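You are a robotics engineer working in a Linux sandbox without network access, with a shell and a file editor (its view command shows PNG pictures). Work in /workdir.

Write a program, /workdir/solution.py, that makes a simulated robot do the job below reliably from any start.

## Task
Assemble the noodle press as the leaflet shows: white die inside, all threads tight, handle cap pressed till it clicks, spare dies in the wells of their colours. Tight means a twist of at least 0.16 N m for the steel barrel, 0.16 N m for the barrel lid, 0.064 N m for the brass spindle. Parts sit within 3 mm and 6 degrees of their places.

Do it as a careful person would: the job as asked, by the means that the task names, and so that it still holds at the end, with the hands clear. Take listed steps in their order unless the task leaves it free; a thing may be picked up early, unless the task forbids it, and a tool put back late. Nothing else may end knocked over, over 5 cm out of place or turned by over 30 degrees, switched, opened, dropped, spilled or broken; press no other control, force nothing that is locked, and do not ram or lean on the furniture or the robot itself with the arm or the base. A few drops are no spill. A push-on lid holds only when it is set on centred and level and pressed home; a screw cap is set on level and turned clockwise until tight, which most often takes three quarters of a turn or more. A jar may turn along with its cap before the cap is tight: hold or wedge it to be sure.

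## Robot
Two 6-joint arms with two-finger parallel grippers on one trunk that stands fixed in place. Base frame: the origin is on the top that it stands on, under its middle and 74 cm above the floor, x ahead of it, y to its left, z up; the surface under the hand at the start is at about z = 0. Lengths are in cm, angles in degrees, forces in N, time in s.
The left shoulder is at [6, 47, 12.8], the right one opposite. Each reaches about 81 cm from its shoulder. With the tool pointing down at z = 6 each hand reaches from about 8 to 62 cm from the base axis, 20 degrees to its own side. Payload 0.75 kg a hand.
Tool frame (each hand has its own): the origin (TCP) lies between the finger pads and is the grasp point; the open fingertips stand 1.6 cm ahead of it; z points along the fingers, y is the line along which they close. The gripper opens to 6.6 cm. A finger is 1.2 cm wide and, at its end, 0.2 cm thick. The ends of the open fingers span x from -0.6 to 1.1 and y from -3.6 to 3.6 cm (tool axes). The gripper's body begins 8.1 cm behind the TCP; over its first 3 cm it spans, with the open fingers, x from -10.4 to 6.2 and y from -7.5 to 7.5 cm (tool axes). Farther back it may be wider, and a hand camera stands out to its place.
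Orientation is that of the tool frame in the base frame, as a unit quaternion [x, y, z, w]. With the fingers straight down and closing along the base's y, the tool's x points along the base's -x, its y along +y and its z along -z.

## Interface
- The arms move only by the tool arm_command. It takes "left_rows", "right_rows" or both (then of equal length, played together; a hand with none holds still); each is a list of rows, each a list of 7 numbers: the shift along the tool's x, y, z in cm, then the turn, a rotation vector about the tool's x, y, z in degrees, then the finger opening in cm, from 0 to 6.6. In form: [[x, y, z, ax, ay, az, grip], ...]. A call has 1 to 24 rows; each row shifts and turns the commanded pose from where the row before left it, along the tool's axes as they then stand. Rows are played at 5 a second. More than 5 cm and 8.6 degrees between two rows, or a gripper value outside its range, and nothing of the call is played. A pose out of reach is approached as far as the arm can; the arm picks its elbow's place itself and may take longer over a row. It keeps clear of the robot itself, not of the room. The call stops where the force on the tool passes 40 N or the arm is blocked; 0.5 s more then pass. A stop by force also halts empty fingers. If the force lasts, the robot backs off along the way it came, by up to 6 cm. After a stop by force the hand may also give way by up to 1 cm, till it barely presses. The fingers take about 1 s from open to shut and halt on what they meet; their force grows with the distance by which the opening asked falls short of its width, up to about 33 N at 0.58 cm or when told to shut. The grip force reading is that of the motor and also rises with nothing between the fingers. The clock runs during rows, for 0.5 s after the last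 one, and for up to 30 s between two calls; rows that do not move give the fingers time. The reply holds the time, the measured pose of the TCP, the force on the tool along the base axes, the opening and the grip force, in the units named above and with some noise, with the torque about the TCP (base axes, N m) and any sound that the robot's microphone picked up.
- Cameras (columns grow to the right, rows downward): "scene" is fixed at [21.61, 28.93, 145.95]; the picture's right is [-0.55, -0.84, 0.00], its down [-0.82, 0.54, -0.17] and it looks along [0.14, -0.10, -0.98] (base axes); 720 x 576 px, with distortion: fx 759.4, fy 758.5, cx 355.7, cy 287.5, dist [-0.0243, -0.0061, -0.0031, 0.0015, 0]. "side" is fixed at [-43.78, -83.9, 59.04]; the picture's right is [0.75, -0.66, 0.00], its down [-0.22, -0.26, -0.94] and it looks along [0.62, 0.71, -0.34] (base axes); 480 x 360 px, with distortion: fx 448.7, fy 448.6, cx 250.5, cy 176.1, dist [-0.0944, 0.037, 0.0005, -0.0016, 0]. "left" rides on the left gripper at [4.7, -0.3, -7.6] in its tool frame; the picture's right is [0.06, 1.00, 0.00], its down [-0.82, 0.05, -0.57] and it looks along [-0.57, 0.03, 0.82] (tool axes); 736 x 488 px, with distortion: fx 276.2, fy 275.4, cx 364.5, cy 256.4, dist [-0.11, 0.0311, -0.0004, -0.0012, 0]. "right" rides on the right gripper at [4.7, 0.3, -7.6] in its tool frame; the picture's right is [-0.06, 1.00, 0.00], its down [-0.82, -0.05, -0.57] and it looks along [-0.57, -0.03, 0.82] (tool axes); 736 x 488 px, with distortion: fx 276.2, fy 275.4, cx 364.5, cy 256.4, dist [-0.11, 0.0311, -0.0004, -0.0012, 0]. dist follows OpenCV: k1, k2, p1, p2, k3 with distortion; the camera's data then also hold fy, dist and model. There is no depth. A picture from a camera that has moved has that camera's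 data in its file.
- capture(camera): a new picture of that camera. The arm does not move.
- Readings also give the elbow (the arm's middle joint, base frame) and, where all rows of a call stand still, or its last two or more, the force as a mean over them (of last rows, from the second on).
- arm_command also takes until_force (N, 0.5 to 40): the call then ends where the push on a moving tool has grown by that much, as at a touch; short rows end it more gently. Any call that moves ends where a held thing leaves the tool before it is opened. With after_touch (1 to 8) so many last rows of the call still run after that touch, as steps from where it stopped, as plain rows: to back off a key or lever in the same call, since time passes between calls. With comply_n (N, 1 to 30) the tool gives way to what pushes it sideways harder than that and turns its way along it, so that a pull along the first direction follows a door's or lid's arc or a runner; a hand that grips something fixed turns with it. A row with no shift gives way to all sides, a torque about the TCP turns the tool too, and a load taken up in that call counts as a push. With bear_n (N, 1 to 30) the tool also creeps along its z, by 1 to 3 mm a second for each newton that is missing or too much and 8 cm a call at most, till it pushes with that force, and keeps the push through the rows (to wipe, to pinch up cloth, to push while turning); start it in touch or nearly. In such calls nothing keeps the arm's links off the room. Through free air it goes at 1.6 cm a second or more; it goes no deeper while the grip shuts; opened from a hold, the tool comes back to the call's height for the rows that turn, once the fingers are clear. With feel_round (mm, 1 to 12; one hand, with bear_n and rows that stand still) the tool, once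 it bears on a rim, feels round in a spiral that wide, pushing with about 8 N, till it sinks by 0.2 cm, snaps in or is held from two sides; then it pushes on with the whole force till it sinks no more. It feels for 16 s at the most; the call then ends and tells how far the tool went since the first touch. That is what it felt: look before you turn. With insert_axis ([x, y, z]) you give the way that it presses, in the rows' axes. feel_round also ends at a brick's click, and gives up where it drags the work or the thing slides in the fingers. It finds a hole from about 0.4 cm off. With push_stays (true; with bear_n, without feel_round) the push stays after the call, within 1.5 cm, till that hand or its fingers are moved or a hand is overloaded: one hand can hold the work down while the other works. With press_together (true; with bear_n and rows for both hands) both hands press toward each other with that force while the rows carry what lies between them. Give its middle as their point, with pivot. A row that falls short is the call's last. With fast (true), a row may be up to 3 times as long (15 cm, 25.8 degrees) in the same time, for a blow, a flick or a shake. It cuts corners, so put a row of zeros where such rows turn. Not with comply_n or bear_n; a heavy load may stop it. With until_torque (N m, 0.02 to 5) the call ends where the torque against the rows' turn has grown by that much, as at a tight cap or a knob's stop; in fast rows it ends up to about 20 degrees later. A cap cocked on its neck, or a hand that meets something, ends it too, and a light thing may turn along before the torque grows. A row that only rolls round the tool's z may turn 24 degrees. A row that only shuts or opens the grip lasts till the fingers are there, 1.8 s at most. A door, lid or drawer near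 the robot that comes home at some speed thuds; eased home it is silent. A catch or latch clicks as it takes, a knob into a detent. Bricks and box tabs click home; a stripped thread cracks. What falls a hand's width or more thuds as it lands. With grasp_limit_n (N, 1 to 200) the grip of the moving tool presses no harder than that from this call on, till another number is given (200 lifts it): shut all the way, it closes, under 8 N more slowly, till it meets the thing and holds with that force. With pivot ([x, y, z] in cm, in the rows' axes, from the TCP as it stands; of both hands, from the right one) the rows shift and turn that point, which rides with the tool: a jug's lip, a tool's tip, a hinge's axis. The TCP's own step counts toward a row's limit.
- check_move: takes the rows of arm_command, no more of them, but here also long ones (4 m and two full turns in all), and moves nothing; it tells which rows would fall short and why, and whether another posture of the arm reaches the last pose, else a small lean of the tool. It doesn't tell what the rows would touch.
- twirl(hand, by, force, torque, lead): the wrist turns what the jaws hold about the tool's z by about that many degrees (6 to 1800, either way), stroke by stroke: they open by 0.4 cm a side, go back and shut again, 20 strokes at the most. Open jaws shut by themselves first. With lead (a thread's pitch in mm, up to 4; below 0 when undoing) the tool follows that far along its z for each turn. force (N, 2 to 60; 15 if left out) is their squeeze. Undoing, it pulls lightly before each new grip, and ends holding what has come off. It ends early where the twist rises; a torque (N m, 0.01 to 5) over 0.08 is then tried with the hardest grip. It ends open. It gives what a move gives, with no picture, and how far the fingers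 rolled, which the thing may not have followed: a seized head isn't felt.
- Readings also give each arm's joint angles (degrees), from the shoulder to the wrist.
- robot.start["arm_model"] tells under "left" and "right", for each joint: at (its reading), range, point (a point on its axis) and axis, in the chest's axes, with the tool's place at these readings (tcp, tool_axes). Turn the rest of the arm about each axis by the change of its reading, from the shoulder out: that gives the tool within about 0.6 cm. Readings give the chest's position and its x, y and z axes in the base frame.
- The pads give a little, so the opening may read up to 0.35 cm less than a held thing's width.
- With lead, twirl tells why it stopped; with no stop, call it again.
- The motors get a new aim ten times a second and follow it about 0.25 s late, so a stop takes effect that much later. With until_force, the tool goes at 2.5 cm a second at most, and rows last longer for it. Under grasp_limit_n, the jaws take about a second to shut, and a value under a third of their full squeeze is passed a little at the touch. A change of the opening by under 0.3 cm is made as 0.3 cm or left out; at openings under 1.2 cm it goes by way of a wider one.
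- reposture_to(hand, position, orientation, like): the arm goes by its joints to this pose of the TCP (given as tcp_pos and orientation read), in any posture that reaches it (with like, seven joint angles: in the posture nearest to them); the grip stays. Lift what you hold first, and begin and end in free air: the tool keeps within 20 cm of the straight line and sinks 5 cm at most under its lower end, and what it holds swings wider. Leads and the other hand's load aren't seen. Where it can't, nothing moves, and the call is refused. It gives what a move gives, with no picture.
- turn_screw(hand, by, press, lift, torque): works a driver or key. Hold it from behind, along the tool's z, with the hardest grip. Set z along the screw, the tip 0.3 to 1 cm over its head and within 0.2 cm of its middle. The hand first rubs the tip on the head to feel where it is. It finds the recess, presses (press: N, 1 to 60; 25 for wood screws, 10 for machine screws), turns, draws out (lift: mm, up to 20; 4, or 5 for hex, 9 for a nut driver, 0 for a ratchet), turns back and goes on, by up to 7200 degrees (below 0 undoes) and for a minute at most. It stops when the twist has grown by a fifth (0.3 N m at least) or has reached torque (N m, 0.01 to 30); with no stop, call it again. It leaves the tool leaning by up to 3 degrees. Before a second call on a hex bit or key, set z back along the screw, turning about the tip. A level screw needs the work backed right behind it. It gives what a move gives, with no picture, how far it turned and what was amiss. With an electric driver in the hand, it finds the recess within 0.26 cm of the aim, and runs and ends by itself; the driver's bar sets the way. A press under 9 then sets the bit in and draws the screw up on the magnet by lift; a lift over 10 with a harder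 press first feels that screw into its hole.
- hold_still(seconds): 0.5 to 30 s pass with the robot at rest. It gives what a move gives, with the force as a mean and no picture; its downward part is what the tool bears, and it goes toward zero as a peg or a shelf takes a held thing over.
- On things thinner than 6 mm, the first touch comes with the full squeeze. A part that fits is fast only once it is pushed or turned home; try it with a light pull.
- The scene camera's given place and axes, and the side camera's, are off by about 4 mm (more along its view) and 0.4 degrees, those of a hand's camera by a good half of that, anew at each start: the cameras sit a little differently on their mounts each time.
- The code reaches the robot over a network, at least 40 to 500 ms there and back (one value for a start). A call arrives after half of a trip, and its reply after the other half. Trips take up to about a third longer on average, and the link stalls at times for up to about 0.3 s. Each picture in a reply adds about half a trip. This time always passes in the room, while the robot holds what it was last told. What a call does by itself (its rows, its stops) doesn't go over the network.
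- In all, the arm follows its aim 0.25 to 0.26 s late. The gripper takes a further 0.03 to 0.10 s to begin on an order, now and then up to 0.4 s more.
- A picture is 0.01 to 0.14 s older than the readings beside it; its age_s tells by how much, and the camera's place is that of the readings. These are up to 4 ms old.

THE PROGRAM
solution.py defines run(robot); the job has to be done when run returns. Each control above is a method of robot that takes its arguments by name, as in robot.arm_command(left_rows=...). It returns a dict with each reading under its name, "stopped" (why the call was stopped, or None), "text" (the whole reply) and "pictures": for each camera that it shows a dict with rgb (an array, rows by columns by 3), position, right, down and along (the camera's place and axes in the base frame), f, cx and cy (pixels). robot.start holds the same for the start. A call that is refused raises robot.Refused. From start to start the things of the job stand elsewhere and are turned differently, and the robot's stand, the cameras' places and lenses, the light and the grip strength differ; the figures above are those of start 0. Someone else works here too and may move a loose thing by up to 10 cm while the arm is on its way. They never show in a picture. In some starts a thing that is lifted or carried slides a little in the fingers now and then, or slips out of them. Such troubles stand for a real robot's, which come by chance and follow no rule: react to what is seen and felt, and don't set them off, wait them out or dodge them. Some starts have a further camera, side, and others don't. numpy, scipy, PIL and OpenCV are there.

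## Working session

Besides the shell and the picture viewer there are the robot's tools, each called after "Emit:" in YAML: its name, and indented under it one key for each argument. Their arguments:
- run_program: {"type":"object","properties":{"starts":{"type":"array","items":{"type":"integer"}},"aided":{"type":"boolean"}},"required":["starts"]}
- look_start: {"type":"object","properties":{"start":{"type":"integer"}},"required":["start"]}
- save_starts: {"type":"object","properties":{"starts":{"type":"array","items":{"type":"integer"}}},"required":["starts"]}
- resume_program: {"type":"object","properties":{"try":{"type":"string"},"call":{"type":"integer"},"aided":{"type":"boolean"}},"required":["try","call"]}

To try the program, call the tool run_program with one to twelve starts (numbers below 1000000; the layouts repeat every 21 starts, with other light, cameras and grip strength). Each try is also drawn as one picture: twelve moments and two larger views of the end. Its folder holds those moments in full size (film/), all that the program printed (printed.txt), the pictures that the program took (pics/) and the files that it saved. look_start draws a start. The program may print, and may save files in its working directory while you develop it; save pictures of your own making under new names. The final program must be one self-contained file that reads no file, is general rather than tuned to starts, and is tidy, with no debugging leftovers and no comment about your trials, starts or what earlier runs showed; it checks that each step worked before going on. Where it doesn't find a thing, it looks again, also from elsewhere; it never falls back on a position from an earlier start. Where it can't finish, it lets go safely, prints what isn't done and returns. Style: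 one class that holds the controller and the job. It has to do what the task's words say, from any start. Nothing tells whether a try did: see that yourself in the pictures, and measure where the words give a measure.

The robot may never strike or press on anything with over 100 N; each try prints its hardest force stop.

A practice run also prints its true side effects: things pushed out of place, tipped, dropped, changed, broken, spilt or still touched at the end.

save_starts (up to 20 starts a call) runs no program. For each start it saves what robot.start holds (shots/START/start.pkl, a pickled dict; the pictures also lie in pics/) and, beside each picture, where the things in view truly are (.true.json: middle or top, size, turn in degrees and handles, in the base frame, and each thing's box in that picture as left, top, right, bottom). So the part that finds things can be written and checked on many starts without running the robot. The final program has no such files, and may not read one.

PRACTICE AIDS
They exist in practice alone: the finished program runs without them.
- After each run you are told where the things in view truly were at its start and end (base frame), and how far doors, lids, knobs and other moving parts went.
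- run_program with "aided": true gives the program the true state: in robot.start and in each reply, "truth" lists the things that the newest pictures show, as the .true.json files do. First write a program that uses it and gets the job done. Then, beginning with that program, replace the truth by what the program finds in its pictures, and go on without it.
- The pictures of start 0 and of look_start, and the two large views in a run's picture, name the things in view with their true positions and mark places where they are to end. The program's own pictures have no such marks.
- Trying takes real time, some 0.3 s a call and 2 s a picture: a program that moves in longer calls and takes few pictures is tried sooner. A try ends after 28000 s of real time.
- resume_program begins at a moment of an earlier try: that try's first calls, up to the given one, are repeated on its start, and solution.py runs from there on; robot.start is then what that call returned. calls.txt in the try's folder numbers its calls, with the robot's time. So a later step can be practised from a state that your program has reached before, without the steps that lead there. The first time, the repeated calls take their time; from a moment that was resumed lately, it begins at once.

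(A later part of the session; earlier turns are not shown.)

```bash
cd /workdir && cat src/h_job.py
```

```text
    # ------------------------------------------------------------ planning

    def seat(self, part):
        """The pose that a part has in the finished press."""
        if part is self.foot or part.done:
            return part.T
        return self.seat(part.carrier) @ part.place

    @staticmethod
    def efforts(arm, part, T, above=0.0, final=False):
        """How awkward a part at T is for an arm: for each grip, and each turn that leaves the part as it was."""
        poses = T[..., None, :, :] @ symmetries(part.kind)
        costs = np.full((len(GRIPS[part.kind]), *poses.shape[:-2]), np.inf)
        for cost, grip in zip(costs, GRIPS[part.kind]):
            tried = (poses[..., 2, :3] @ grip.T[:3, 2] < -0.2) & (grip.firm or not final)
            tools = poses[tried] @ grip.T
            cost[tried] = strain(arm, tools) + strain(arm, shift(z=above) @ tools) + (tilt(tools @ DOWN) / 60) ** 2 + grip.cost / 2
            if final and part.kind in THREADS:
                cost[tried] += strain(arm, poses[tried] @ rz(-40) @ grip.T) / 4
        return costs

    def offers(self, arm, part, T, above=0.0, also=(), final=False):
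        """For each grip on a part at T, the least cost at which the hand keeps clear, and the pose of the part for it.

        After tries that failed, the costs are shuffled a little so that another grip gets its turn.
        """
        poses, costs = T @ symmetries(part.kind), self.efforts(arm, part, T, above, final)
        obstacles = [*self.obstacles(arm, part, other_arm=False), *also]
        for cost, grip in zip(costs, GRIPS[part.kind]):
            tried, room = cost < 4.5, np.full(len(cost), -1.0)
            if tried.any():
                tools = poses[tried] @ grip.T
                q = inverse(arm, np.vstack([tools, tools @ shift(z=-3)]))
                room[tried] = self.clearance(arm, q, grip.opening, obstacles).reshape(2, -1).min(0)
            cost += np.where(room > 0.03, 0.6 * np.maximum(1 - room / 0.6, 0) ** 2, np.inf)
        costs += 0.3 * part.tries * np.random.default_rng(part.tries).random(costs.shape)
        return costs.min(1), poses[costs.argmin(1)]

    def placings(self, part, also=()):
        """For each arm that may mount a part, its offers at the part's place.  The left arm builds the press itself."""
        goal = shift(z=part.rest) @ self.seat(part)
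        return [(arm, *self.offers(arm, part, goal, part.depth + 0.4, also, final=True))
                for arm in (self.arms if part.tint in WELLS else [self.left])]

    def direct(self, part):
        """The cheapest way to carry a part to its place in one grip."""
        best = Record(cost=np.inf)
        for arm, places, ends in self.placings(part):
            picks, starts = self.offers(arm, part, part.T)
            k = (picks + places).argmin()
            if picks[k] + places[k] < best.cost:
                best = Record(cost=picks[k] + places[k], arm=arm, grip=GRIPS[part.kind][k], start=starts[k], goal=ends[k])
        return best

    def free_spots(self, part, also):
        """Poses in which a part lies on a level with room round it, well apart, and what speaks against each."""
        grid = block((4, -34, 0), (58, 50, 0), 0.5).reshape(109, 169, 3)
        inside = -np.max(np.abs(apply(inv(self.board.T), grid)[..., :2]) - [17, 37], -1)
        grid[..., 2] = np.where(inside > 0, 1.2, 0)
        others = [t for t in self.obstacles(self.left, part, self.board, other_arm=False) if t is not TABLE]
        room = np.min([3 * np.abs(inside), *(gaps([*others, *also], grid + [0, 0, z], 6) for z in (0.5, 3))], 0)
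        cells = np.argwhere(np.ones((27, 47))) * 3 + 14
        spots, found = grid[tuple(cells.T)], []
        for R in lies(part.kind):
            T = resting(thing(part.kind, R @ shift(z=-middle(part.kind))), 0)
            rim = apply(T, corners(part))[:, :2] / 0.5
            covered = cells[:, None] + np.unique(np.vstack([share * rim for share in np.linspace(0, 1, 9)]).round(), axis=0)
            spare = room[tuple(np.clip(covered, 0, [108, 168]).astype(int).T)].min(0)
            costs, chosen = 0.8 * np.maximum(1 - spare / 5, 0) ** 2 + norm(spots - part.T[:3, 3]) / 300, []
            for k in np.argsort(costs):
                if spare[k] > 1.2 and all(norm(spots[k] - spots[chosen]) > 4.4):
                    chosen.append(k)
            found += [(shift(*spots[k]) @ T, costs[k]) for k in chosen]
        return found

    def relay(self, part, also=()):
        """The cheapest way to set a part down where it can be carried to its place in one grip."""
        best = Record(cost=np.inf)
        ways = [(T, tipping, 0.6 + drawback) for (T, drawback), tipping in product(self.free_spots(part, also), tippings(part))]
        if not ways:
            return best
        lying, tipped, extra = (np.array(column) for column in zip(*ways))
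        picks = [(arm, *self.offers(arm, part, part.T)) for arm in self.arms]
        for second, place, _ in self.placings(part, also):
            onward = (self.efforts(second, part, lying).min(2) + place[:, None]).min(0)
            for first, pick, starts in [offer for offer in picks if np.isfinite(offer[1]).any()]:
                least = 0.4 * (self.efforts(first, part, lying @ tipped, 1).min(2) + pick[:, None]).min(0) + onward + extra
                for tried, n in enumerate(np.argsort(least)[:60]):
                    if least[n] + 0.03 * tried >= best.cost:
                        break
                    drops, ends = self.offers(first, part, lying[n] @ tipped[n], 1)
                    k = (pick + drops).argmin()
                    cost = 0.4 * (pick[k] + drops[k]) + (self.offers(second, part, lying[n], 0, also)[0] + place).min() + extra[n]
                    if cost < best.cost:
                        best = Record(cost=cost, arm=first, grip=GRIPS[part.kind][k], start=starts[k], goal=ends[k], lie=lying[n])
        return best

    # ------------------------------------------------------------ handling

    def refit(self, part, T, views, spread):
        """Fits a part, from the pose T on, to the views."""
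        there = posed(part, T)
        return fit([there], views, shift(*centre(there)), spread, self.rest_of(part), (7, 4, 2.5, 1.5, 1, 0.7))

    def move(self, arm, T, **options):
        stop = self.slide(arm, T, **options)
        if stop:
            raise Failure('the %s arm was %s' % (arm.side, stop))

    def close_on(self, arm, part, grip):
        """Goes in from the pose in front of a grip and shuts the fingers on the part; tells where it then sits in the hand."""
        tool = part.T @ grip.T
        self.move(arm, eased(arm, tool @ shift(z=-2)))
        self.settle(arm, eased(arm, tool @ shift(z=-2)), 0.1)
        self.move(arm, tool, pace=0.6, free=False)
        if norm((tool - self.tool(arm))[:3, 3]) > 0.25:
            self.move(arm, tool, free=False)
        if norm((tool - self.tool(arm))[:3, 3]) > 0.6:
            raise Failure('the fingers do not get round the %s' % part.name)
        self.set_grip(arm, 0)
        error = step_of(inv(tool) @ self.tool(arm))
        self.note('grip', part.name, arm.width - grip.width, error)
        if not -0.45 < arm.width - grip.width < 0.35:
            raise Failure('the fingers did not close on the %s' % part.name)
        return inv(grip.T @ nudge(error * [1, 0, 1, 0, 1, 1]))

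    def take(self, plan, part):
        """Looks at a part from close by, grasps it and lifts it."""
        arm, grip = plan.arm, plan.grip
        self.use(arm)
        part.T, arm.grip = plan.start, grip.opening
        self.travel(arm, eased(arm, part.T @ grip.T @ shift(z=-5)))
        found = self.refit(part, part.T, [self.look(arm)], (0.5, 0.5, 0.1, 2, 2, 5))
        self.note('take', part.name, arm.side, 'lean', tilt(part.T @ grip.T @ DOWN), found.score, found.count, found.step)
        if found.score < 0.42:
            raise Failure('the %s is not where it was' % part.name)
        part.T = arm.source = found.motion @ part.T
        arm.hold, arm.held = self.close_on(arm, part, grip), part
        self.move(arm, eased(arm, shift(z=3) @ self.tool(arm)))

    def sight_load(self, arm, view):
        """Corrects where the load sits, as it may slide or swing between the fingers; tells whether it was made out."""
        part, tool = arm.held, self.tool(arm)
        part.T = tool @ arm.hold
        slight = [(0, 0, 0), (0.35, 0, 0), (-0.35, 0, 0), (0, 0.35, 0), (0, -0.35, 0), (0, 0, 8), (0, 0, -8)]
        fits, hiders = [], [p for p in self.parts if p.done and gaps([p], centre(part)[None]) < 3]
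        for starts in (slight, product((-0.7, 0, 0.7), (-0.6, 0, 0.6, 1.2), range(-30, 31, 10))):
            if not fits or max(f.score for f in fits) < 0.5:
                fits += [fit([part], [view], tool @ shift(z=1), np.array([0.2, 0.05, 0.15, 1, 4, 1.5]) * (1 + abs(pitch) / 15), hiders,
                             (4, 2.5, 1.5, 1, 0.7, 0.6), (x, 0, z, 0, pitch, 0)) for x, z, pitch in starts]
        found = max(fits, key=lambda f: f.score - 0.1 * norm(f.step[:3]) - 0.005 * norm(f.step[3:]))
        self.note('load', found.score, found.count, found.step, len(fits), arm.width)
        if found.score > 0.36:
            part.T = found.motion @ part.T
            arm.hold = inv(tool) @ part.T
        return found.score > 0.36

    def sight_carrier(self, carrier, views):
        """Corrects the place of the foot or the bridge, with all that it carries; tells by how much."""
        group = [carrier, *(p for p in self.parts if p.done and p.carrier is carrier)]
        found = fit(group, views, carrier.T, [0.25, 0.25, 0.03, 0.1, 0.1, 1], self.rest_of(*group))
        self.note('carrier', carrier.name, found.score, found.count, found.step)
        if found.score < 0.45 or found.count < 60:
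            return np.eye(4)
        motion = carrier.T @ nudge(found.step * [1, 1, 0, 0, 0, 1]) @ inv(carrier.T)
        for t in group:
            t.T = motion @ t.T
        return motion

    def hover(self, arm, goal, height, carrier=None):
        """Brings the load that high over its goal, and corrects by sight; tells where the goal then is."""
        self.travel(arm, eased(arm, shift(z=height + 0.8) @ goal @ inv(arm.hold)))
        view = self.look(arm)
        made_out = self.sight_load(arm, view)
        if carrier:
            goal = self.sight_carrier(carrier, [view]) @ goal
        tool = shift(z=height) @ goal @ inv(arm.hold)
        if carrier and not made_out or not np.isfinite(strain(arm, tool)):
            raise Failure('the %s has slid in the fingers' % arm.held.name)
        self.move(arm, tool, pace=0.5)
        self.settle(arm, tool)
        self.note('over', step_of(inv(goal) @ arm.held.T), 'lean', tilt(tool @ DOWN))
        return goal

    def sink(self, arm, goal, deepest=-0.7):
        """Lowers the load toward its goal till it rests on something; tells how much higher it stays."""
        aimed = height = arm.held.T[2, 3] - goal[2, 3]
        held_up = 0
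        while held_up < 2 and (held_up or aimed > deepest):
            aimed, before = aimed if held_up else max(aimed - 0.3, deepest), height
            self.move(arm, shift(z=aimed) @ goal @ inv(arm.hold), pace=0.2, free=False)
            height = arm.held.T[2, 3] - goal[2, 3]
            self.note('sink', aimed, step_of(inv(goal) @ arm.held.T), arm.force)
            held_up = held_up + 1 if height > max(aimed + 0.35, before - 0.12) else 0
            if held_up and height < 0.2:
                break
        return height

    def wiggle(self, arm, goal, height):
        """Rubs the load round on what it rests on, lightly, so that it may find its way in."""
        shares = np.sin(np.linspace(0, np.pi, 40))
        poses = [shift(z=height - 0.4) @ goal @ shift(*apply(rz(28 * k), [0.22 * share, 0, 0]))
                 @ rz(8 * share * np.sin(k / 3) * (arm.held.kind == 'handle')) for k, share in enumerate(shares)]
        if self.follow(arm, inverse(arm, np.array(poses) @ inv(arm.hold)), pace=0.12, free=False):
            raise Failure('the %s arm was stopped' % arm.side)

    def set_in(self, arm, goal):
        """Lowers the load into its place; where it doesn't go in, lifts it and tries again, then a little aside."""
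        part = arm.held
        deepest = 0 if part.kind == 'piston' else -0.7
        for aside in [(0, 0), (0, 0), (0.14, 0), (-0.14, 0), (0, 0.14), (0, -0.14)]:
            goal = self.hover(arm, goal, part.depth + 0.4, part.carrier)
            height = self.sink(arm, shift(*aside) @ goal, deepest)
            if part.tint in WELLS or height > 0.3 and part.kind not in ('pillar', 'spindle'):
                self.wiggle(arm, goal, height)
                height = self.sink(arm, goal, deepest)
            self.note('in', height)
            if height <= 0.3 and self.sight_load(arm, self.look(arm)):
                error = step_of(inv(goal) @ part.T)
                self.note('seated', error)
                if norm(error[:2]) < 0.45 and error[2] < 0.35 and norm(error[3:5]) < 8:
                    return
            self.move(arm, eased(arm, shift(z=goal[2, 3] + part.depth + 1 - part.T[2, 3]) @ self.tool(arm)), free=False)
        raise Failure('the %s does not go into its place' % part.name)

    def let_go(self, arm, width):
        self.move(arm, self.tool(arm), free=False)
        arm.held = None
        self.set_grip(arm, width)
        self.move(arm, eased(arm, self.tool(arm) @ shift(z=-4.5)))

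    def put_down(self, arm, goal):
        self.hover(arm, goal, 0.5)
        self.sink(arm, goal)
        self.let_go(arm, min(arm.width + 1.6, OPEN))

    def shift_over(self, plan, part):
        """Carries a part to a place from which it is easier to mount."""
        self.note('relay', plan.cost, plan.arm.side, plan.goal[:3, 3])
        self.take(plan, part)
        self.put_down(plan.arm, plan.goal)
        part.T = shift(*(part.T - plan.goal)[:2, 3]) @ plan.lie

    # ------------------------------------------------------------ threads

    def swing(self, arm, part, tools, width, most_strain, least_bend):
        """For each of the tool poses, how far it can be turned clockwise about an upright part's axis."""
        poses = about(part.T[:3, 3], rz(-np.arange(0, 310, 10)))[None] @ tools[:, None]
        q = inverse(arm, poses)
        good = (strain(arm, poses) < most_strain) & (bend(arm, poses) > least_bend)
        good[:, 1:] &= np.abs(np.diff(q, axis=1)).max(2) < 30
        good = np.cumprod(good, 1) > 0
        if good.any():
            good[good] = self.clearance(arm, q[good], width, self.obstacles(arm, part)) > 0
        return 10 * (np.cumprod(good, 1).sum(1) - 1)

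    def stroke(self, arm, part):
        """Turns a part that the fingers hold as far as the arm can, or till it is tight.

        Tells the angle and whether the part is tight.
        """
        (lead, _, torque), start = THREADS[part.kind], self.tool(arm)
        span = self.swing(arm, part, start[None], arm.width, 2, min(22, arm.q[2] - 1))[0]
        self.note('stroke', span, 'lean', tilt(start @ DOWN), arm.q)

        def turn_to(goal, **options):
            angles = np.linspace(angle, goal, int(abs(goal - angle) / 3) + 2)
            poses = np.array([shift(z=-0.2 - lead * a / 360) @ about(part.T[:3, 3], rz(-a)) @ start for a in angles])
            stop = self.follow(arm, inverse(arm, poses), pace=1.5, free=False, **options)
            if stop and 'torque' not in stop:
                raise Failure('the %s arm was %s' % (arm.side, stop))
            turned = goal + wrap(heading(start[:, 1]) - heading(self.tool(arm)[:, 1]) - goal, 360)
            self.note('tw', goal, turned, 'z', self.tool(arm)[2, 3], arm.torque, arm.width)
            return turned if stop else goal, bool(stop)

        angle, careful, tight = 0, 0, False
        while angle < span and not tight:
            if careful:
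                angle, careful = turn_to(angle + (1.5 if arm.torque[2] > 0.6 * torque else 2.5))[0], careful - 1
            else:
                angle, stopped = turn_to(min(angle + 85, span), until_torque=0.1)
                careful = 3 * stopped
            if arm.torque[2] > 0.1:
                careful = 3
            tight = arm.torque[2] >= torque
        part.T = shift(z=-lead * angle / 360) @ part.T
        return angle, tight

    def screw(self, arm, part):
        """Turns a part that has been set on its thread, stroke by stroke, till it is tight."""
        choice, total, tight = TWISTS[part.kind], 0, False
        while not tight:
            if total > 360 * THREADS[part.kind][1] + 700:
                raise Failure('the %s does not get tight' % part.name)
            if not arm.held:
                seat = self.seat(part)
                poses = shift(z=max(part.T[2, 3] - seat[2, 3], 0)) @ seat @ symmetries(part.kind)
                tools = np.vstack([poses @ grip.T for grip in choice])
                k = (self.swing(arm, part, tools, choice[0].opening, 0.6, 26) - 2 * tilt(tools @ DOWN)).argmax()
                part.T, arm.grip = poses[k % len(poses)], choice[0].opening
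                self.travel(arm, eased(arm, tools[k] @ shift(z=-4.5)))
                self.close_on(arm, part, choice[k // len(poses)])
            arm.held = None
            angle, tight = self.stroke(arm, part)
            total += max(angle, 10)
            self.let_go(arm, choice[0].opening)
        self.note('tight', total)

    # ------------------------------------------------------------ handle and cap

    def align_handle(self, handle, spindle):
        """Turns the handle's place so that it fits the spindle's hexagon, is easy to reach and lies near the bridge's line."""
        views = self.inspect(self.left, apply(spindle.T, [0, 0, 4.4]), 3)
        level = shift(*spindle.T[:3, 3]) @ rz(heading(spindle.carrier.T[:, 0]))
        fits = {a: fit([thing('hexagon', level @ rz(a))], views, level @ shift(z=4.4), [0.1, 0.1, 0.1, 0.3, 0.3, 3],
                       blurs=(1.5, 1, 0.7, 0.6)) for a in range(-30, 30, 6)}
        best = max(fits, key=lambda a: fits[a].score)
        self.note('hex', np.array([f.score for f in fits.values()]), best, fits[best].step)

        def cost(turn):
            handle.place = shift(*handle.place[:3, 3]) @ rz(turn)
            return self.placings(handle)[0][1].min() + (turn / 70) ** 2
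        cost(min(best + fits[best].step[5] + np.array([-60, 0, 60]), key=cost))

    def press_home(self, arm, cap):
        """Bears on the cap with the shut fingertips, ever harder, till it clicks.

        The press stands loose on its pillars, so the joints are led on to keep the tips right over its axis.
        """
        top = shift(*apply(self.seat(cap), [0, 0, 1.5 + cap.rest]))
        tools = np.array([top @ rz(a) @ rx(lean) @ DOWN @ shift(-0.3, 0, -TIPS)
                          for a in range(0, 360, 15) for lean in leans(40, 5)])
        tool = tools[(strain(arm, shift(z=1.5) @ tools) + (tilt(tools @ DOWN) / 30) ** 2).argmin()]
        self.travel(arm, eased(arm, shift(z=3) @ tool))
        self.set_grip(arm, 0)
        self.move(arm, shift(z=0.7) @ tool)
        self.settle(arm, shift(z=0.7) @ tool)
        self.move(arm, shift(z=-0.2) @ tool, pace=0.3, free=False)
        aim, stop = inverse(arm.nominal, arm.aim), None
        for _ in range(24):
            q, height = arm.q + arm.offset, (self.tool(arm) - tool)[2, 3]
            self.note('press', step_of(inv(top) @ self.tool(arm) @ inv(tool) @ top), arm.force, self.heard)
            if self.heard or stop or arm.force[2] > 34 or height < -0.8:
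                break
            lever = (apply(forward(arm, q + 0.1 * np.eye(6)), [0, 0, TIPS]) - apply(self.tool(arm), [0, 0, TIPS]))[:, 2] / 0.1
            aim += 0.8 * (inverse(arm, shift(z=height) @ tool) - q) - 2.2 * lever / STIFFNESS
            stop = self.send(arm, [forward(arm.nominal, aim)] * 2)
        self.move(arm, shift(z=height) @ tool, free=False)
        self.move(arm, eased(arm, shift(z=3) @ tool))
        self.set_grip(arm, 4)
        if not self.heard:
            raise Failure('the cap does not click')

    # ------------------------------------------------------------ the job

    def sits(self, part, views, higher=0.0):
        """Whether the views show a part in its place, or at most so much higher."""
        self.sight_carrier(part.carrier, views)
        fits = {z: self.refit(part, shift(z=z) @ self.seat(part), views, (0.3, 0.3, 0.2, 3, 3, 3)) for z in (0, higher / 2, higher)}
        z, found = max(fits.items(), key=lambda item: item[1].score)
        self.note('sits', part.name, found.score, found.count, z, found.step)
        return (found.score > 0.42 and found.count > 35 and norm(found.step[:2]) < 0.25 and -0.3 < z + found.step[2] < higher + 0.22
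                and norm(found.step[3:]) < (3 if part.kind == 'die' else 4.5))

    def check(self, arm, part, higher=0.0):
        """Looks whether a part is in its place; in doubt, from three more sides.

        If it is not, it gets the pose in which it lies askew on that place, or none.
        """
        if self.sits(part, [self.look(arm)], higher):
            return True
        seat = self.seat(part)
        views = self.inspect(arm, centre(posed(part, seat)), 3)
        if self.sits(part, views, higher):
            return True
        starts = [shift(*apply(rz(way), [aside, 0, 0])) @ about(seat[:3, 3], rz(way) @ ry(lean) @ rz(-way)) @ shift(z=z) @ seat
                  for way, (aside, lean), z in product(range(0, 360, 60), ((0.2, -6), (0.7, -15), (0.1, 12), (0.8, 0)),
                                                       (0.2, part.rest + part.depth / 2, part.rest + part.depth))]
        fits = [self.refit(part, T, views, (0.4, 0.4, 0.4, 8, 8, 8)) for T in starts]
        k = np.argmax([found.score for found in fits])
        part.T = levelled(part.kind, fits[k].motion @ starts[k]) if fits[k].score > 0.52 else None
        self.note('askew', part.name, fits[k].score, step_of(inv(seat) @ fits[k].motion @ starts[k]))
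        return False

    def clear_the_way(self):
        """Moves the parts that the press would shut in while they can still be reached."""
        press = []
        for part in self.parts:
            if part.T is not None and not part.set_on and press:
                now, then = (min(self.offers(arm, part, part.T, 0, also)[0].min() for arm in self.arms) for also in ((), press))
                if then > now + 0.8:
                    plan = self.relay(part, press)
                    if np.isfinite(plan.cost):
                        self.at_hand = part
                        self.shift_over(plan, part)
            press.append(posed(part, self.seat(part)))

    def bring(self, part):
        """Sets a part onto its place, by way of another place if no grip serves both ends well; tells with which arm."""
        if part.kind == 'handle':
            self.align_handle(part, self.named('spindle'))
        plan = self.direct(part)
        self.note('direct', part.name, plan.cost)
        if plan.cost > 1.6:
            relay = self.relay(part)
            if relay.cost < plan.cost:
                self.shift_over(relay, part)
                plan = self.direct(part)
        if not np.isfinite(plan.cost):
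            raise Failure('there is no way to grasp the %s' % part.name)
        self.take(plan, part)
        self.heard = ''
        self.set_in(plan.arm, plan.goal)
        part.set_on = True
        if part.kind not in THREADS:
            self.let_go(plan.arm, plan.grip.opening)
        return plan.arm

    def mount(self, part):
        """Does one step of the leaflet, and checks it."""
        self.at_hand = part
        if part.T is None:
            self.find(part, centre(posed(part, self.seat(part))) if part.tries else None)
        arm = self.left if part.set_on else self.bring(part)
        self.use(arm)
        if part.kind in THREADS:
            self.screw(arm, part)
        if part.kind == 'cap' and not self.heard:
            if not self.check(arm, part, part.rest):
                raise Failure('the cap is not on the spindle')
            self.press_home(arm, part)
        if not self.check(arm, part):
            raise Failure('the %s does not sit in its place' % part.name)
        part.T, part.done = self.seat(part), True

    def free_hands(self):
        """Puts back what a hand still holds, or else opens it and draws it back."""
        for arm in self.arms:
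            if arm.held:
                self.set_grip(arm, 0)
            if arm.held and arm.width > 0.15 and not arm.held.set_on:
                try:
                    self.put_down(arm, arm.source)
                except Failure as trouble:
                    print('While putting back: %s.' % trouble)
            if arm.held or arm.grip < 0.1:
                arm.held = None
                self.set_grip(arm, min(arm.width + 1.4, OPEN))
            if not arm.parked:
                self.slide(arm, eased(arm, self.tool(arm) @ shift(z=-3)), free=False)

    def recover(self):
        """After a trouble, frees the hands and finds out where the part at hand is."""
        part = self.at_hand
        self.free_hands()
        last = None if part.T is None else centre(part)
        if part.set_on:
            part.set_on = self.check(self.left, part, part.rest)
        elif last is not None:
            self.find(part, last)
        part.tries += last is None or part.T is None or norm(centre(part) - last) < 1

    def work(self):
        """Takes the steps in their order, and each one anew after a trouble."""
        troubles, in_trouble = 0, False
        while not all(part.done for part in self.parts):
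            try:
                if in_trouble:
                    self.recover()
                in_trouble = False
                if not self.parts[0].set_on:
                    self.clear_the_way()
                self.mount(next(part for part in self.parts if not part.done))
            except Failure as trouble:
                troubles, in_trouble = troubles + 1, True
                print('Trouble: %s.' % trouble)
                self.note('TROUBLE', trouble)
                if troubles > 24 or self.at_hand.tries > 5:
                    raise

    def assemble(self):
        """Does the job, takes the hands clear, and tells what isn't done."""
        for stage in ((self.get_bearings, self.work), (self.free_hands,), (self.withdraw,)):
            try:
                for action in stage:
                    action()
            except (Failure, self.robot.Refused) as trouble:
                print('Giving up: %s.' % trouble)
        undone = [part.name for part in self.parts if not part.done]
        print('Not done: %s.' % ', '.join(undone) if undone else 'The press is assembled.')
```

```bash
cd /workdir && cat src/b_parts.py src/e_arm.py src/f_grips.py src/d_search.py
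```

```text
# ---------------------------------------------------------------- the press and its parts

PLATE = 1.38            # height of the foot's plate
SPAN = 7.6              # from the press's axis to each pillar
WELLS = {'red': (-8.8, 6.6), 'green': (-8.8, 0), 'yellow': (-8.8, -6.6)}
ROD = [(0, 1.2), (0.44, 1.2), (0.44, 2.6), (0.57, 2.6), (0.57, 5.62), (0.39, 5.8), (0, 5.8)]
SHAFT = [(0, 0), (0.39, 0), (0.58, 0.27), (0.58, 2.65), (1.28, 2.65), (1.28, 3.8)]
TIP = [(0.39, 4.95), (0.39, 5.7), (0.29, 5.85), (0, 5.85)]

# Each thread's lead, its turns, and the torque to be read at the end: what is asked and a margin for the wrist's friction.
THREADS = {'barrel': (0.3, 2, 0.28), 'lid': (0.3, 2, 0.28), 'spindle': (0.15, 6, 0.18)}

# The leaflet's steps: a part and its colour, what carries it and its place on that,
# how much higher than that place it is set on, and how far it has to be lowered for that.
STEPS = [('bowl', 'white', 'foot', shift(z=PLATE), 0, 0.4),
         ('pillar', 'steel', 'foot', shift(0, -SPAN, 1.47), 0, 1.2),
         ('pillar', 'steel', 'foot', shift(0, SPAN, 1.47), 0, 1.2),
         ('bridge', 'steel', 'foot', shift(z=7.17) @ rz(90), 0, 1.2),
         ('die', 'white', 'bridge', shift(z=1.05), 0, 0.7),
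         ('barrel', 'steel', 'bridge', shift(z=1.07), 0.6, 1),
         ('piston', 'orange', 'bridge', shift(z=2.66), 0.9, 3.3),
         ('lid', 'steel', 'bridge', shift(z=6.06), 0.6, 0.3),
         ('spindle', 'brass', 'bridge', shift(z=6.63), 0.9, 0.85),
         ('handle', 'steel', 'bridge', shift(z=10.43), 0, 2.05),
         ('cap', 'black', 'bridge', shift(z=11.63), 0.2, 0.65),
         *(('die', tint, 'foot', shift(*xy, 1.44), 0, 0.4) for tint, xy in WELLS.items())]

# Each shape stands on its origin, the way up that it has in the press; the foot's origin is on the press's axis.
SHAPES = {
    'board': [prism(rectangle(-17, 17, -37, 37), 0, 1.2, floor=False)],
    'foot': [prism(rectangle(-11.8, 6, -9.98, 9.98, 1.8), 0, 1.24, floor=False),
             lathe([(3.01, PLATE), (3.25, PLATE), (3.25, 1.77), (3.01, 1.77)]),
             *[lathe([(0.62, PLATE), (1.26, PLATE), (1.26, 2.66), (0.62, 2.66)], shift(0, y), mute=[0])
               for y in (-SPAN, SPAN)],
             *[lathe([(0, PLATE), (2.51, PLATE), (2.51, 1.85), (2.26, 1.85), (2.26, 1.44), (0, 1.44)], shift(*xy))
               for xy in WELLS.values()]],
    'holder': [lathe([(0.6, 0), (1.25, 0), (1.25, 2.2), (0.6, 2.2)], mute=[0])],
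    'bowl': [lathe([(0, 0), (2.72, 0), (2.77, 0.25), (3.99, 1.17), (4.99, 2.47), (5.51, 3.97), (5.32, 4.1),
                    (4.69, 2.57), (3.69, 1.37), (2.44, 0.55), (0, 0.55)])],
    'pillar': [lathe([(0, 0), (0.38, 0), (0.51, 0.25), (0.51, 1.19), (0.9, 1.19), (0.9, 5.71), (0.51, 5.71),
                      (0.51, 6.65), (0.38, 6.9), (0, 6.9)])],
    'bridge': [lathe([(1.68, 0), (3.1, 0), (3.1, 1.07), (2.46, 1.07), (2.46, 1.76), (2.26, 1.76), (2.26, 1.05),
                      (1.68, 1.05)]),
               *[lathe([(0.57, 0), (1.5, 0), (1.5, 1.07), (0.57, 1.07)], shift(x)) for x in (-SPAN, SPAN)],
               *[prism(rectangle(x, x + 4, -1.17, 1.17), 0, 1.071, mute=[1, 3]) for x in (-6.7, 2.7)]],
    'die': [lathe([(0, 0), (2, 0), (2.1, 0.1), (2.1, 1.35), (2.05, 1.56), (0, 1.56)])],
    'barrel': [lathe([(2.55, 0), (2.9, 0), (2.9, 1.12), (2.5, 1.32), (2.5, 5.8), (2.26, 5.8), (2.26, 0.9),
                      (2.55, 0.9)])],
    'piston': [lathe([(0, 0), (2, 0), (2.1, 0.1), (2.1, 0.78), (0.69, 0.78), (0.69, 3.66), (0.6, 3.8), (0, 3.8)])],
    'lid': [lathe([(2.55, 0), (2.9, 0), (2.9, 1.3), (2.7, 1.5), (1.2, 1.5), (1.2, 2.3), (0.77, 2.3), (0.77, 0.85),
                   (2.55, 0.85)], mute=[7])],
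    'spindle': [lathe([*SHAFT, (0.7, 3.8), (0.7, 4.95), *TIP], mute=[2, 3])],
    'hexagon': [lathe([*SHAFT, (0, 3.8)], mute=[2, 3]), prism(hexagon(0.755), 3.8, 4.95), lathe([(0, 4.95), *TIP])],
    'handle': [lathe([(0.74, 0), (1.25, 0), (1.25, 1.2), (0.74, 1.2)], mute=[0]),
               *[lathe(ROD, shift(z=0.6) @ ry(a), mute=[1]) for a in (-90, 90)]],
    'cap': [lathe([(0, 0), (1, 0), (1, 1.2), (0.7, 1.5), (0, 1.5)])],
}

# Colours as the logarithms of green over red and blue over red.
TINTS = {'steel': (0.04, 0.04), 'white': (0.04, 0.04), 'black': (0, 0), 'wood': (-0.33, -0.87), 'brass': (-0.26, -1.13),
         'orange': (-0.54, -1.37), 'red': (-0.88, -0.97), 'green': (0.55, 0.14), 'yellow': (-0.07, -0.95)}
PLAINEST_FIRST = ('bowl', 'bridge', 'barrel', 'lid', 'die', 'piston', 'handle', 'cap', 'holder', 'spindle', 'pillar')
ROUND = ('bowl', 'pillar', 'die', 'barrel', 'piston', 'lid', 'spindle', 'cap', 'holder')


def thing(kind, T=None, tint=None, **more):
    name = tint + ' die' if kind == 'die' and tint else kind
    return Record(kind=kind, tint=tint, name=name, shape=SHAPES[kind], T=T, **more)


def fixture(name, *solids, T=np.eye(4)):
    return Record(kind=name, name=name, shape=list(solids), T=T)


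def surroundings(board):
    """What the arms keep out of, round a board at that pose."""
    return [fixture('walls', prism(rectangle(-80, 60, 52.5, 90), 0, 90), prism(rectangle(37, 60, -80, 80), 0, 90), T=board),
            fixture('leaflet', prism([(17.4, 0), (37.4, 0), (37.4, 27.5)], -52, -8.5, rx(90)), T=board),
            fixture('cloth', prism(rectangle(-16, 9, -60, -42), 0, 2.5), T=board)]


TABLE = fixture('table', prism(rectangle(-60, 100, -90, 90), -20, 0))
POST = fixture('post', lathe([(0, 0), (6, 0), (6, 4), (3.5, 10), (3.5, 90), (0, 90)]))
WORK_AREA = np.array([(1, -44), (66, 58)])
ANYTHING = fixture('whatever may lie about', prism(rectangle(0, 70, -46, 60), 0, 8.5))


# ---------------------------------------------------------------- arm and hand

OPEN = 6.6
TIPS = 1.6              # how far the fingertips stand ahead of the TCP
LOWEST = np.array([-130, -60, 11, -100, 14, -168])
HIGHEST = np.array([130, 77, 152, 100, 120, 168])
STIFFNESS = np.array([43, 265, 227, 10.4, 37, 10.4]) * 100 * np.radians(1) ** 2     # N cm a degree, for each degree

# How far an arm's joints, its camera's mount and its base may be off what is read.
DOUBTS = (2, 1.5, 1.5, 4, 4, 4), (0.13, 0.13, 0.28, 0.2, 0.2, 0.2), (0.25, 0.25, 0.2, 0.4, 0.4, 0.01)

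# Corners of a shut finger, on the side of +y.
FINGER = np.array([(-0.3, 0, 1.6), (0.9, 0, 1.6), (-0.3, 0.3, 1.6), (0.9, 0.3, 1.6),
                   (-2.8, 0, -5.5), (2.8, 0, -5.5), (-2.8, 4.2, -5.5), (2.8, 4.2, -5.5),
                   (-2.8, 0, -8.1), (2.8, 0, -8.1), (-2.8, 4.2, -8.1), (2.8, 4.2, -8.1)])


def links(arm, q):
    """Poses of elbow, wrist and tool at the joint angles q."""
    q = np.moveaxis(q, -1, 0)
    elbow = arm.root @ rz(q[0]) @ ry(q[1]) @ shift(z=arm.lengths[0])
    wrist = elbow @ ry(q[2]) @ shift(z=arm.lengths[1])
    return elbow, wrist, wrist @ rz(q[3]) @ ry(q[4]) @ rz(q[5]) @ shift(z=arm.lengths[2])


def forward(arm, q):
    return links(arm, q)[2]


def inverse(arm, T):
    """Joint angles of a tool pose, with the elbow up; a pose out of reach gets a straight arm."""
    upper, fore, hand = arm.lengths
    T = inv(arm.root) @ T
    way = T[..., :3, 3] - hand * T[..., :3, 2]
    elbow = np.arccos(np.clip((norm(way) ** 2 - upper ** 2 - fore ** 2) / (2 * upper * fore), -1, 1))
    lift = np.arctan2(norm(way[..., :2]), way[..., 2]) - np.arctan2(fore * np.sin(elbow), upper + fore * np.cos(elbow))
    rest = ry(-np.degrees(lift + elbow)) @ rz(-heading(way)) @ T
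    return np.degrees(np.stack([np.radians(heading(way)), lift, elbow, np.arctan2(rest[..., 1, 2], rest[..., 0, 2]),
                                np.arccos(np.clip(rest[..., 2, 2], -1, 1)),
                                np.arctan2(rest[..., 2, 1], -rest[..., 2, 0])], -1))


def bend(arm, T):
    """The elbow's angle as it is read at a true tool pose; the straighter it is, the less the tool keeps its height."""
    return inverse(arm, T)[..., 2] - arm.offset[2]


def strain(arm, T):
    """How awkward a true tool pose is for the arm; infinite where it is out of reach."""
    q = inverse(arm, T) - arm.offset
    room = np.minimum(q - LOWEST, HIGHEST - q)
    cost = (np.maximum(1 - room / [20, 10, 16, 60, 20, 40], 0) ** 2).sum(-1)
    return np.where((room > 0).all(-1), cost, np.inf)


def block(corner, other, spacing):
    return np.array(list(product(*[np.linspace(a, b, int(np.ceil(abs(b - a) / spacing)) + 1)
                                   for a, b in zip(corner, other)])))


def hand_balls(width):
    """Balls (x, y, z, radius) that fill the hand, in the tool frame, with a margin that grows from the tips back."""
    finger = []
    for z in (1.5, 1.1, 0.5, -0.3, -1.3, -2.5, -4, -5.5, -7):
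        low, high, thick = (np.interp(-z, [-TIPS, 5.5], FINGER[rows, axis]) for rows, axis in (([0, 4], 0), ([1, 5], 0), ([2, 6], 1)))
        radius = min(thick / 2, TIPS - z, 1.0)
        for x, y in product(np.linspace(low + radius, high - radius, 3), (radius, thick - radius)):
            finger.append((x, y + width / 2, z, radius))
    body = np.vstack([block((-2.2, -4.2, -9.4), (2.2, 4.2, -12), 2.2), block((-9.1, -1.2, -9.6), (-4, 1.2, -12), 2.6),
                      block((4.9, -0.8, -7.6), (4.9, 0.8, -9), 2)])
    wrist = [(0, 0, z, 3.8) for z in (-14, -17, -20)]
    balls = np.vstack([finger, np.array(finger) * [1, -1, 1, 1], np.c_[body, np.full(len(body), 1.4)], wrist])
    balls[:, 3] += np.clip(0.05 * (1 - balls[:, 2]), 0, 0.5)
    return balls


def finger_mask(view, width):
    """Which pixels of a hand's camera, posed in the tool frame, are free of the fingers."""
    free = np.ones(view.free.shape, np.uint8)
    for side in (-1, 1):
        points = (FINGER + [0, width / 2, 0]) * [1, side, 1]
        points = np.vstack([np.linspace(a, b, 16) for a, b in product(points[:4], points[4:])])
        local = apply(inv(view.T), points)
        uv = pixels(view, points[norm(local[:, :2]) < 3 * local[:, 2]])
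        cv2.fillConvexPoly(free, cv2.convexHull(uv.astype(np.int32)), 0)
    return cv2.erode(free, np.ones((5, 5), np.uint8))


def trail(q, play):
    """How far the joints' aims have to lead their angles; play runs from -1 to 1 with the way each joint turns."""
    load = 43 * np.sin(np.radians(q[1])) + 30 * np.sin(np.radians(q[1] + q[2]))
    sag = np.array([0, 0.79 - 0.0272 * load, 0, 0, 0, 0])
    return sag + play * np.array([0.15, 0.37 + 0.0139 * load, 0.41, 0.24, 0.26, 0.22])


def joint_line(a, b):
    return np.linspace(a, b, int(np.abs((b - a) * [1, 1, 1, 0.5, 0.5, 0.3]).max() / 1.2) + 2)


def straight_line(arm, A, B):
    step = step_of(inv(A) @ B)
    count = int(max(norm(step[:3]) / 0.5, norm(step[3:]) / 2)) + 2
    return inverse(arm, np.array([A @ nudge(share * step) for share in np.linspace(0, 1, count)]))


# ---------------------------------------------------------------- grips

def grips(site, width, reach, leans, cost=0.0, aside=0.25, spare=1.4, firm=True):
    """Ways to close the fingers along the y of a site on a part, with their tips reach beyond it."""
    return [Record(T=site @ ry(lean) @ DOWN @ shift(-aside, 0, reach - TIPS), width=width, cost=cost + (lean / 60) ** 2,
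                   opening=min(width + spare, OPEN), firm=firm) for lean in leans]


def leans(most, step=15):
    return np.arange(-most, most + 1, step)


GRIPS = {
    'bowl': [g for a in (0, 180) for g in grips(shift(0, 5.0, 3.3) @ rx(-18) @ rz(a), 0.4, 0.7, leans(30))],
    'pillar': [*grips(shift(z=4.9), 1.8, 1.1, leans(30)), *grips(shift(z=4.7), 1.8, 0.4, leans(90), 0.2)],
    'bridge': [g for a in range(-90, 90, 30) for g in grips(shift(z=1.5) @ rz(90 + a), 4.9, 0.35, [0], abs(a) / 100)
               + grips(shift(z=1.62) @ rz(90 + a), 4.9, 0.3, [-15, 15], 0.3 + abs(a) / 100)],
    'die': [*grips(shift(z=1.3), 4.2, 0.42, [0]), *grips(shift(z=1.35), 4.2, 0.25, leans(30), 0.1),
            *grips(shift(z=1), 4.2, 0.3, leans(45), 0.3)],
    'barrel': grips(shift(z=4.3), 5, 1.3, leans(45)),
    'piston': grips(shift(z=3.3), 1.4, 0.5, leans(30, 10), spare=0.9) + grips(shift(z=2.8), 1.4, 0.6, leans(45), 0.3),
    'lid': [*grips(shift(z=0.7), 5.8, 0.5, [0]), *grips(shift(z=0.85), 5.8, 0.25, leans(45), 0.1),
            *grips(shift(z=2), 2.39, 0.36, [0], 0.6), *grips(shift(z=2.1), 2.39, 0.3, [-15, 15], 0.7)],
    'spindle': [*grips(shift(z=3.25), 2.56, 0.5, leans(90, 10)),
                *(g for z, width, reach in ((3.25, 2.56, 0.2), (1.7, 1.16, 0.25), (4.7, 1.4, 0.3)) for a in (0, 180)
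                  for g in grips(shift(z=z) @ ry(90) @ rz(a), width, reach, leans(30), 3, spare=1, firm=False))],
    'handle': [*grips(shift(z=0.65), 2.5, 0.5, [0]), *grips(shift(z=0.8), 2.5, 0.3, leans(30), 0.1),
               *(g for x, roll in product((-3.3, 3.3), (30, 50, 70, -30, -50, -70))
                 for g in grips(shift(x, 0, 0.6) @ rx(roll), 1.14, 0.25, [-20, 0, 20], 0.5, spare=1, firm=False))],
    'cap': [*grips(shift(z=0.75), 2, 0.55, [0]), *grips(shift(z=0.85), 2, 0.3, leans(45), 0.1)],
}

TWISTS = {kind: grips(shift(z=z), width, reach, leans(32, 8), aside=0.1)
          for kind, z, width, reach in (('barrel', 4.3, 5, 1.3), ('lid', 0.65, 5.8, 0.45), ('spindle', 3.2, 2.56, 0.55))}


def symmetries(kind):
    """The turns that leave a part as it was."""
    turns = rz(np.arange(0, 360, 15 if kind in ROUND else 180))
    if kind in ('pillar', 'handle'):
        return np.vstack([turns, turns @ about((0, 0, middle(kind)), rx(180))])
    return turns


def eased(arm, T):
    """The tool pose T, leaning about its fingertips as little as brings it well within reach."""
    tips = apply(T, [0, 0, TIPS])
    outward = rz(heading(tips - arm.shoulder))
    for lean in range(0, 40, 2):
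        leaned = about(tips, outward @ ry(-lean) @ inv(outward)) @ T
        if bend(arm, leaned) > LOWEST[2] + 9:
            return leaned
    return T


def tippings(part):
    """How a part may be tipped as it is set down: a handle that was found on its hub's rim drops flat from there."""
    if part.kind == 'handle' and tilt(part.T) > 20:
        return [about((0, -1.25 * side, 0), rx(35 * side)) for side in (-1, 1)]
    return [np.eye(4)]


def lies(kind):
    """The ways in which a part may lie on a level."""
    if kind == 'spindle':
        return rz(np.arange(0, 360, 30)) @ ry(90)
    if kind == 'pillar':
        return np.array([rz(0), *(rz(np.arange(0, 180, 30)) @ ry(90))])
    return rz(np.arange(0, 180, 180 if kind in ROUND else 30))


# ---------------------------------------------------------------- finding parts

CELL, LAYER = 0.2, 0.4


def edge_volume(views, low, high, top):
    """For each height, how well the views agree on a level edge at each place, and its direction."""
    grid = np.stack(np.meshgrid(np.arange(low[0], high[0], CELL), np.arange(low[1], high[1], CELL), [0.0],
                                indexing='ij'), -1)[:, :, 0]
    heights = np.arange(0, top, LAYER)
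    field = np.zeros((len(heights), 2, *grid.shape[:2]), np.float32)
    weights = np.full((len(heights), 1, *grid.shape[:2]), 0.4, np.float32)
    for view in views:
        useful = np.argwhere(worth(view, grid[::5, ::5]) > 0) * 5
        if not len(useful):
            continue
        rows, columns = (slice(max(a - 15, 0), b + 15) for a, b in zip(useful.min(0), useful.max(0)))
        patch, image = grid[rows, columns], cv2.GaussianBlur(view.image, (0, 0), 0.8)
        way = view.T[:3, 3] - patch
        weight = np.clip((48 - norm(way)) / 18, 0, 1) * np.clip((unit(way)[..., 2] - 0.5) / 0.3, 0, 1)
        for k, z in enumerate(heights):
            uv = pixels(view, patch + [0, 0, z])
            seen = weight * cv2.erode(np.uint8(shown(view, uv)), np.ones((3, 3)))
            field[k, :, rows, columns] += edge_field(sample(image, uv)).transpose(2, 0, 1) * seen
            weights[k, 0, rows, columns] += seen
    return Record(grid=grid, field=field / weights)


def stance_scores(volume, part):
    """How well the part, shifted to each cell of the volume, matches the edges there."""
    eye = np.array([0.1, 0.2, 300])
    points, ways, off = edges(part, eye, 0.45)
    keep = ~hidden([part], off, eye) & (norm(ways[:, :2]) > 0.6)
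    size = volume.grid.shape[:2]
    scores = np.zeros(size, np.float32)
    cells = np.round(points[keep] / [CELL, CELL, LAYER]).astype(int)
    for (i, j, k), (c, s) in zip(cells, unit(ways[keep, :2])):
        if 0 <= k < len(volume.field):
            here = tuple(slice(max(-d, 0), max(n - max(d, 0), 0)) for d, n in zip((i, j), size))
            there = tuple(slice(max(d, 0), max(n + min(d, 0), 0)) for d, n in zip((i, j), size))
            scores[here] += np.float32(c * c - s * s) * volume.field[k, 0][there]
            scores[here] -= np.float32(2 * c * s) * volume.field[k, 1][there]
    return scores / max(len(cells), 1)


def stances(kind, board_yaw):
    """The ways in which a part may be turned as it lies about: flat, or propped on the board's edge."""
    if kind in ('bridge', 'handle'):
        return [rz(a) for a in range(0, 180, 6)]
    if kind in ('pillar', 'spindle'):
        return [rz(0), *(rz(a) @ ry(90) for a in range(0, 180 if kind == 'pillar' else 360, 12))]
    if kind in ('die', 'piston', 'lid', 'barrel'):
        return [rz(0), *(rz(board_yaw + a) @ ry(lean) for a in range(0, 360, 90) for lean in (17, 30))]
    return [rz(0)]


def resting(part, height):
    """The part's pose when it is lowered onto a level at that height."""
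    return shift(z=height - apply(part.T, corners(part))[:, 2].min()) @ part.T


def explain(volume, known):
    """Takes the edges of a known thing out of the volume."""
    near = norm(volume.grid[..., :2] - centre(known)[:2]) < norm(corners(known)).max() + 1
    for k, layer in enumerate(volume.field):
        layer[:, near] *= np.min([gaps([known], volume.grid[near] + [0, 0, k * LAYER + dz], 1) for dz in (-0.6, 0, 0.6)], 0) > 0.3


def without(view, known):
    """A copy of the view that is blind along the edges of known things."""
    view = Record(**{**vars(view), 'free': view.free.copy()})
    for u, v in outline(view, known, spacing=2.5)[1].round().astype(int).tolist():
        cv2.circle(view.free, (u, v), 2, 0, -1)
    return view


def candidates(volume, kind, turns, levels, count):
    """Places where a part best matches the volume, each with its likeliest poses.

    levels are pairs of a height on which the part may rest and the cells where it may do so.
    """
    poses, scores = [], []
    for R, (level, cells) in product(turns, levels):
        if cells.any():
            poses.append(resting(thing(kind, R @ shift(z=-middle(kind))), level))
            scores.append(stance_scores(volume, thing(kind, poses[-1])) * cells)
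    scores, found = np.array(scores), []
    best = scores.max(0)
    while len(found) < count and best.max() > 0.06:
        near = norm(volume.grid - volume.grid[np.unravel_index(best.argmax(), best.shape)]) < 1.6
        local = scores[:, near]
        found.append([shift(*volume.grid[near][local[k].argmax()]) @ poses[k] for k in np.argsort(-local.max(1))[:4]])
        best[near] = -1
    return found


def locate(part, poses, views, known):
    """The best fit of a part to the views from any of these poses, and its score."""
    if part.kind == 'handle':
        poses = [poses[0] @ about((0, 0, 0.6), rx(roll)) for roll in (0, 45, 90, -45)]
    if part.kind == 'spindle':
        poses = [*poses, about(centre(posed(part, poses[0])), rz(180)) @ poses[0]]
    best = 0, None
    for T in poses:
        point = centre(posed(part, T))
        seen = best_views(views, point)
        found = fit([posed(part, T)], seen, shift(*point), [0.4, 0.4, 0.4, 10, 10, 10], known)
        if found.score > best[0] and found.count > 25:
            best = found.score, levelled(part.kind, found.motion @ T)
        if found.score < 0.3 and T is poses[0]:
            break
    return best


def has_tint(part, views, hiders):
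    red, green, blue = colour(part, views, hiders) + 1
    miss = {name: norm(np.log([green / red, blue / red]) - tint) for name, tint in TINTS.items()}
    if part.kind == 'die':
        return min(('white', 'orange', *WELLS), key=miss.get) == part.tint and miss[part.tint] < 0.6
    return miss[part.tint] < (0.6 if part.tint in ('steel', 'brass') else 0.4) and (part.tint != 'black' or green < 115)


@cache
def middle(kind):
    return corners(thing(kind))[:, 2].max() / 2


def centre(part):
    return apply(part.T, [0, 0, middle(part.kind)])


def levelled(kind, T):
    """The same pose of a round part, turned about its own axis till its y is level."""
    if kind not in ROUND:
        return T @ about((0, 0, 0.6), rx(180)) if kind == 'handle' and tilt(T) > 90 else T
    if kind == 'pillar' and tilt(T) > 90:
        T = T @ about((0, 0, middle(kind)), rx(180))
    return shift(*T[:3, 3]) @ rz(heading(T[:3, 2]) if tilt(T) > 1e-3 else 0) @ ry(tilt(T))


def best_views(views, point, count=6):
    values = np.array([worth(view, point[None])[0] / norm(view.T[:3, 3] - point) for view in views])
    return [views[k] for k in np.argsort(-values)[:count] if values[k] > 0]


def colour(part, views, hiders=()):
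    """The median colour of a part's upward faces."""
    points, ways = [], np.arange(0, 360, 20)
    for s in part.shape[:1]:
        for a, b, normal in zip(s.a[s.real], s.b[s.real], s.normal[s.real]):
            for share in (np.arange(int(norm(b - a) / 0.3)) + 0.5) / max(int(norm(b - a) / 0.3), 1):
                r, z = a + share * (b - a) + 0.03 * normal
                ring = part.T @ s.at @ rz(ways)
                points.append(apply(ring, [r, 0, z])[ring[:, 2, :3] @ [normal[0], 0, normal[1]] > 0.5])
    points, colours = np.vstack(points), [np.zeros((0, 3))]
    for view in views:
        uv = pixels(view, points)
        keep = shown(view, uv) & ~hidden([part, *hiders], points, view.T[:3, 3])
        if keep.any():
            colours.append(sample(view.image, uv[keep][None])[0])
    colours = np.vstack(colours)
    return np.median(colours, 0) if len(colours) else np.zeros(3)
```

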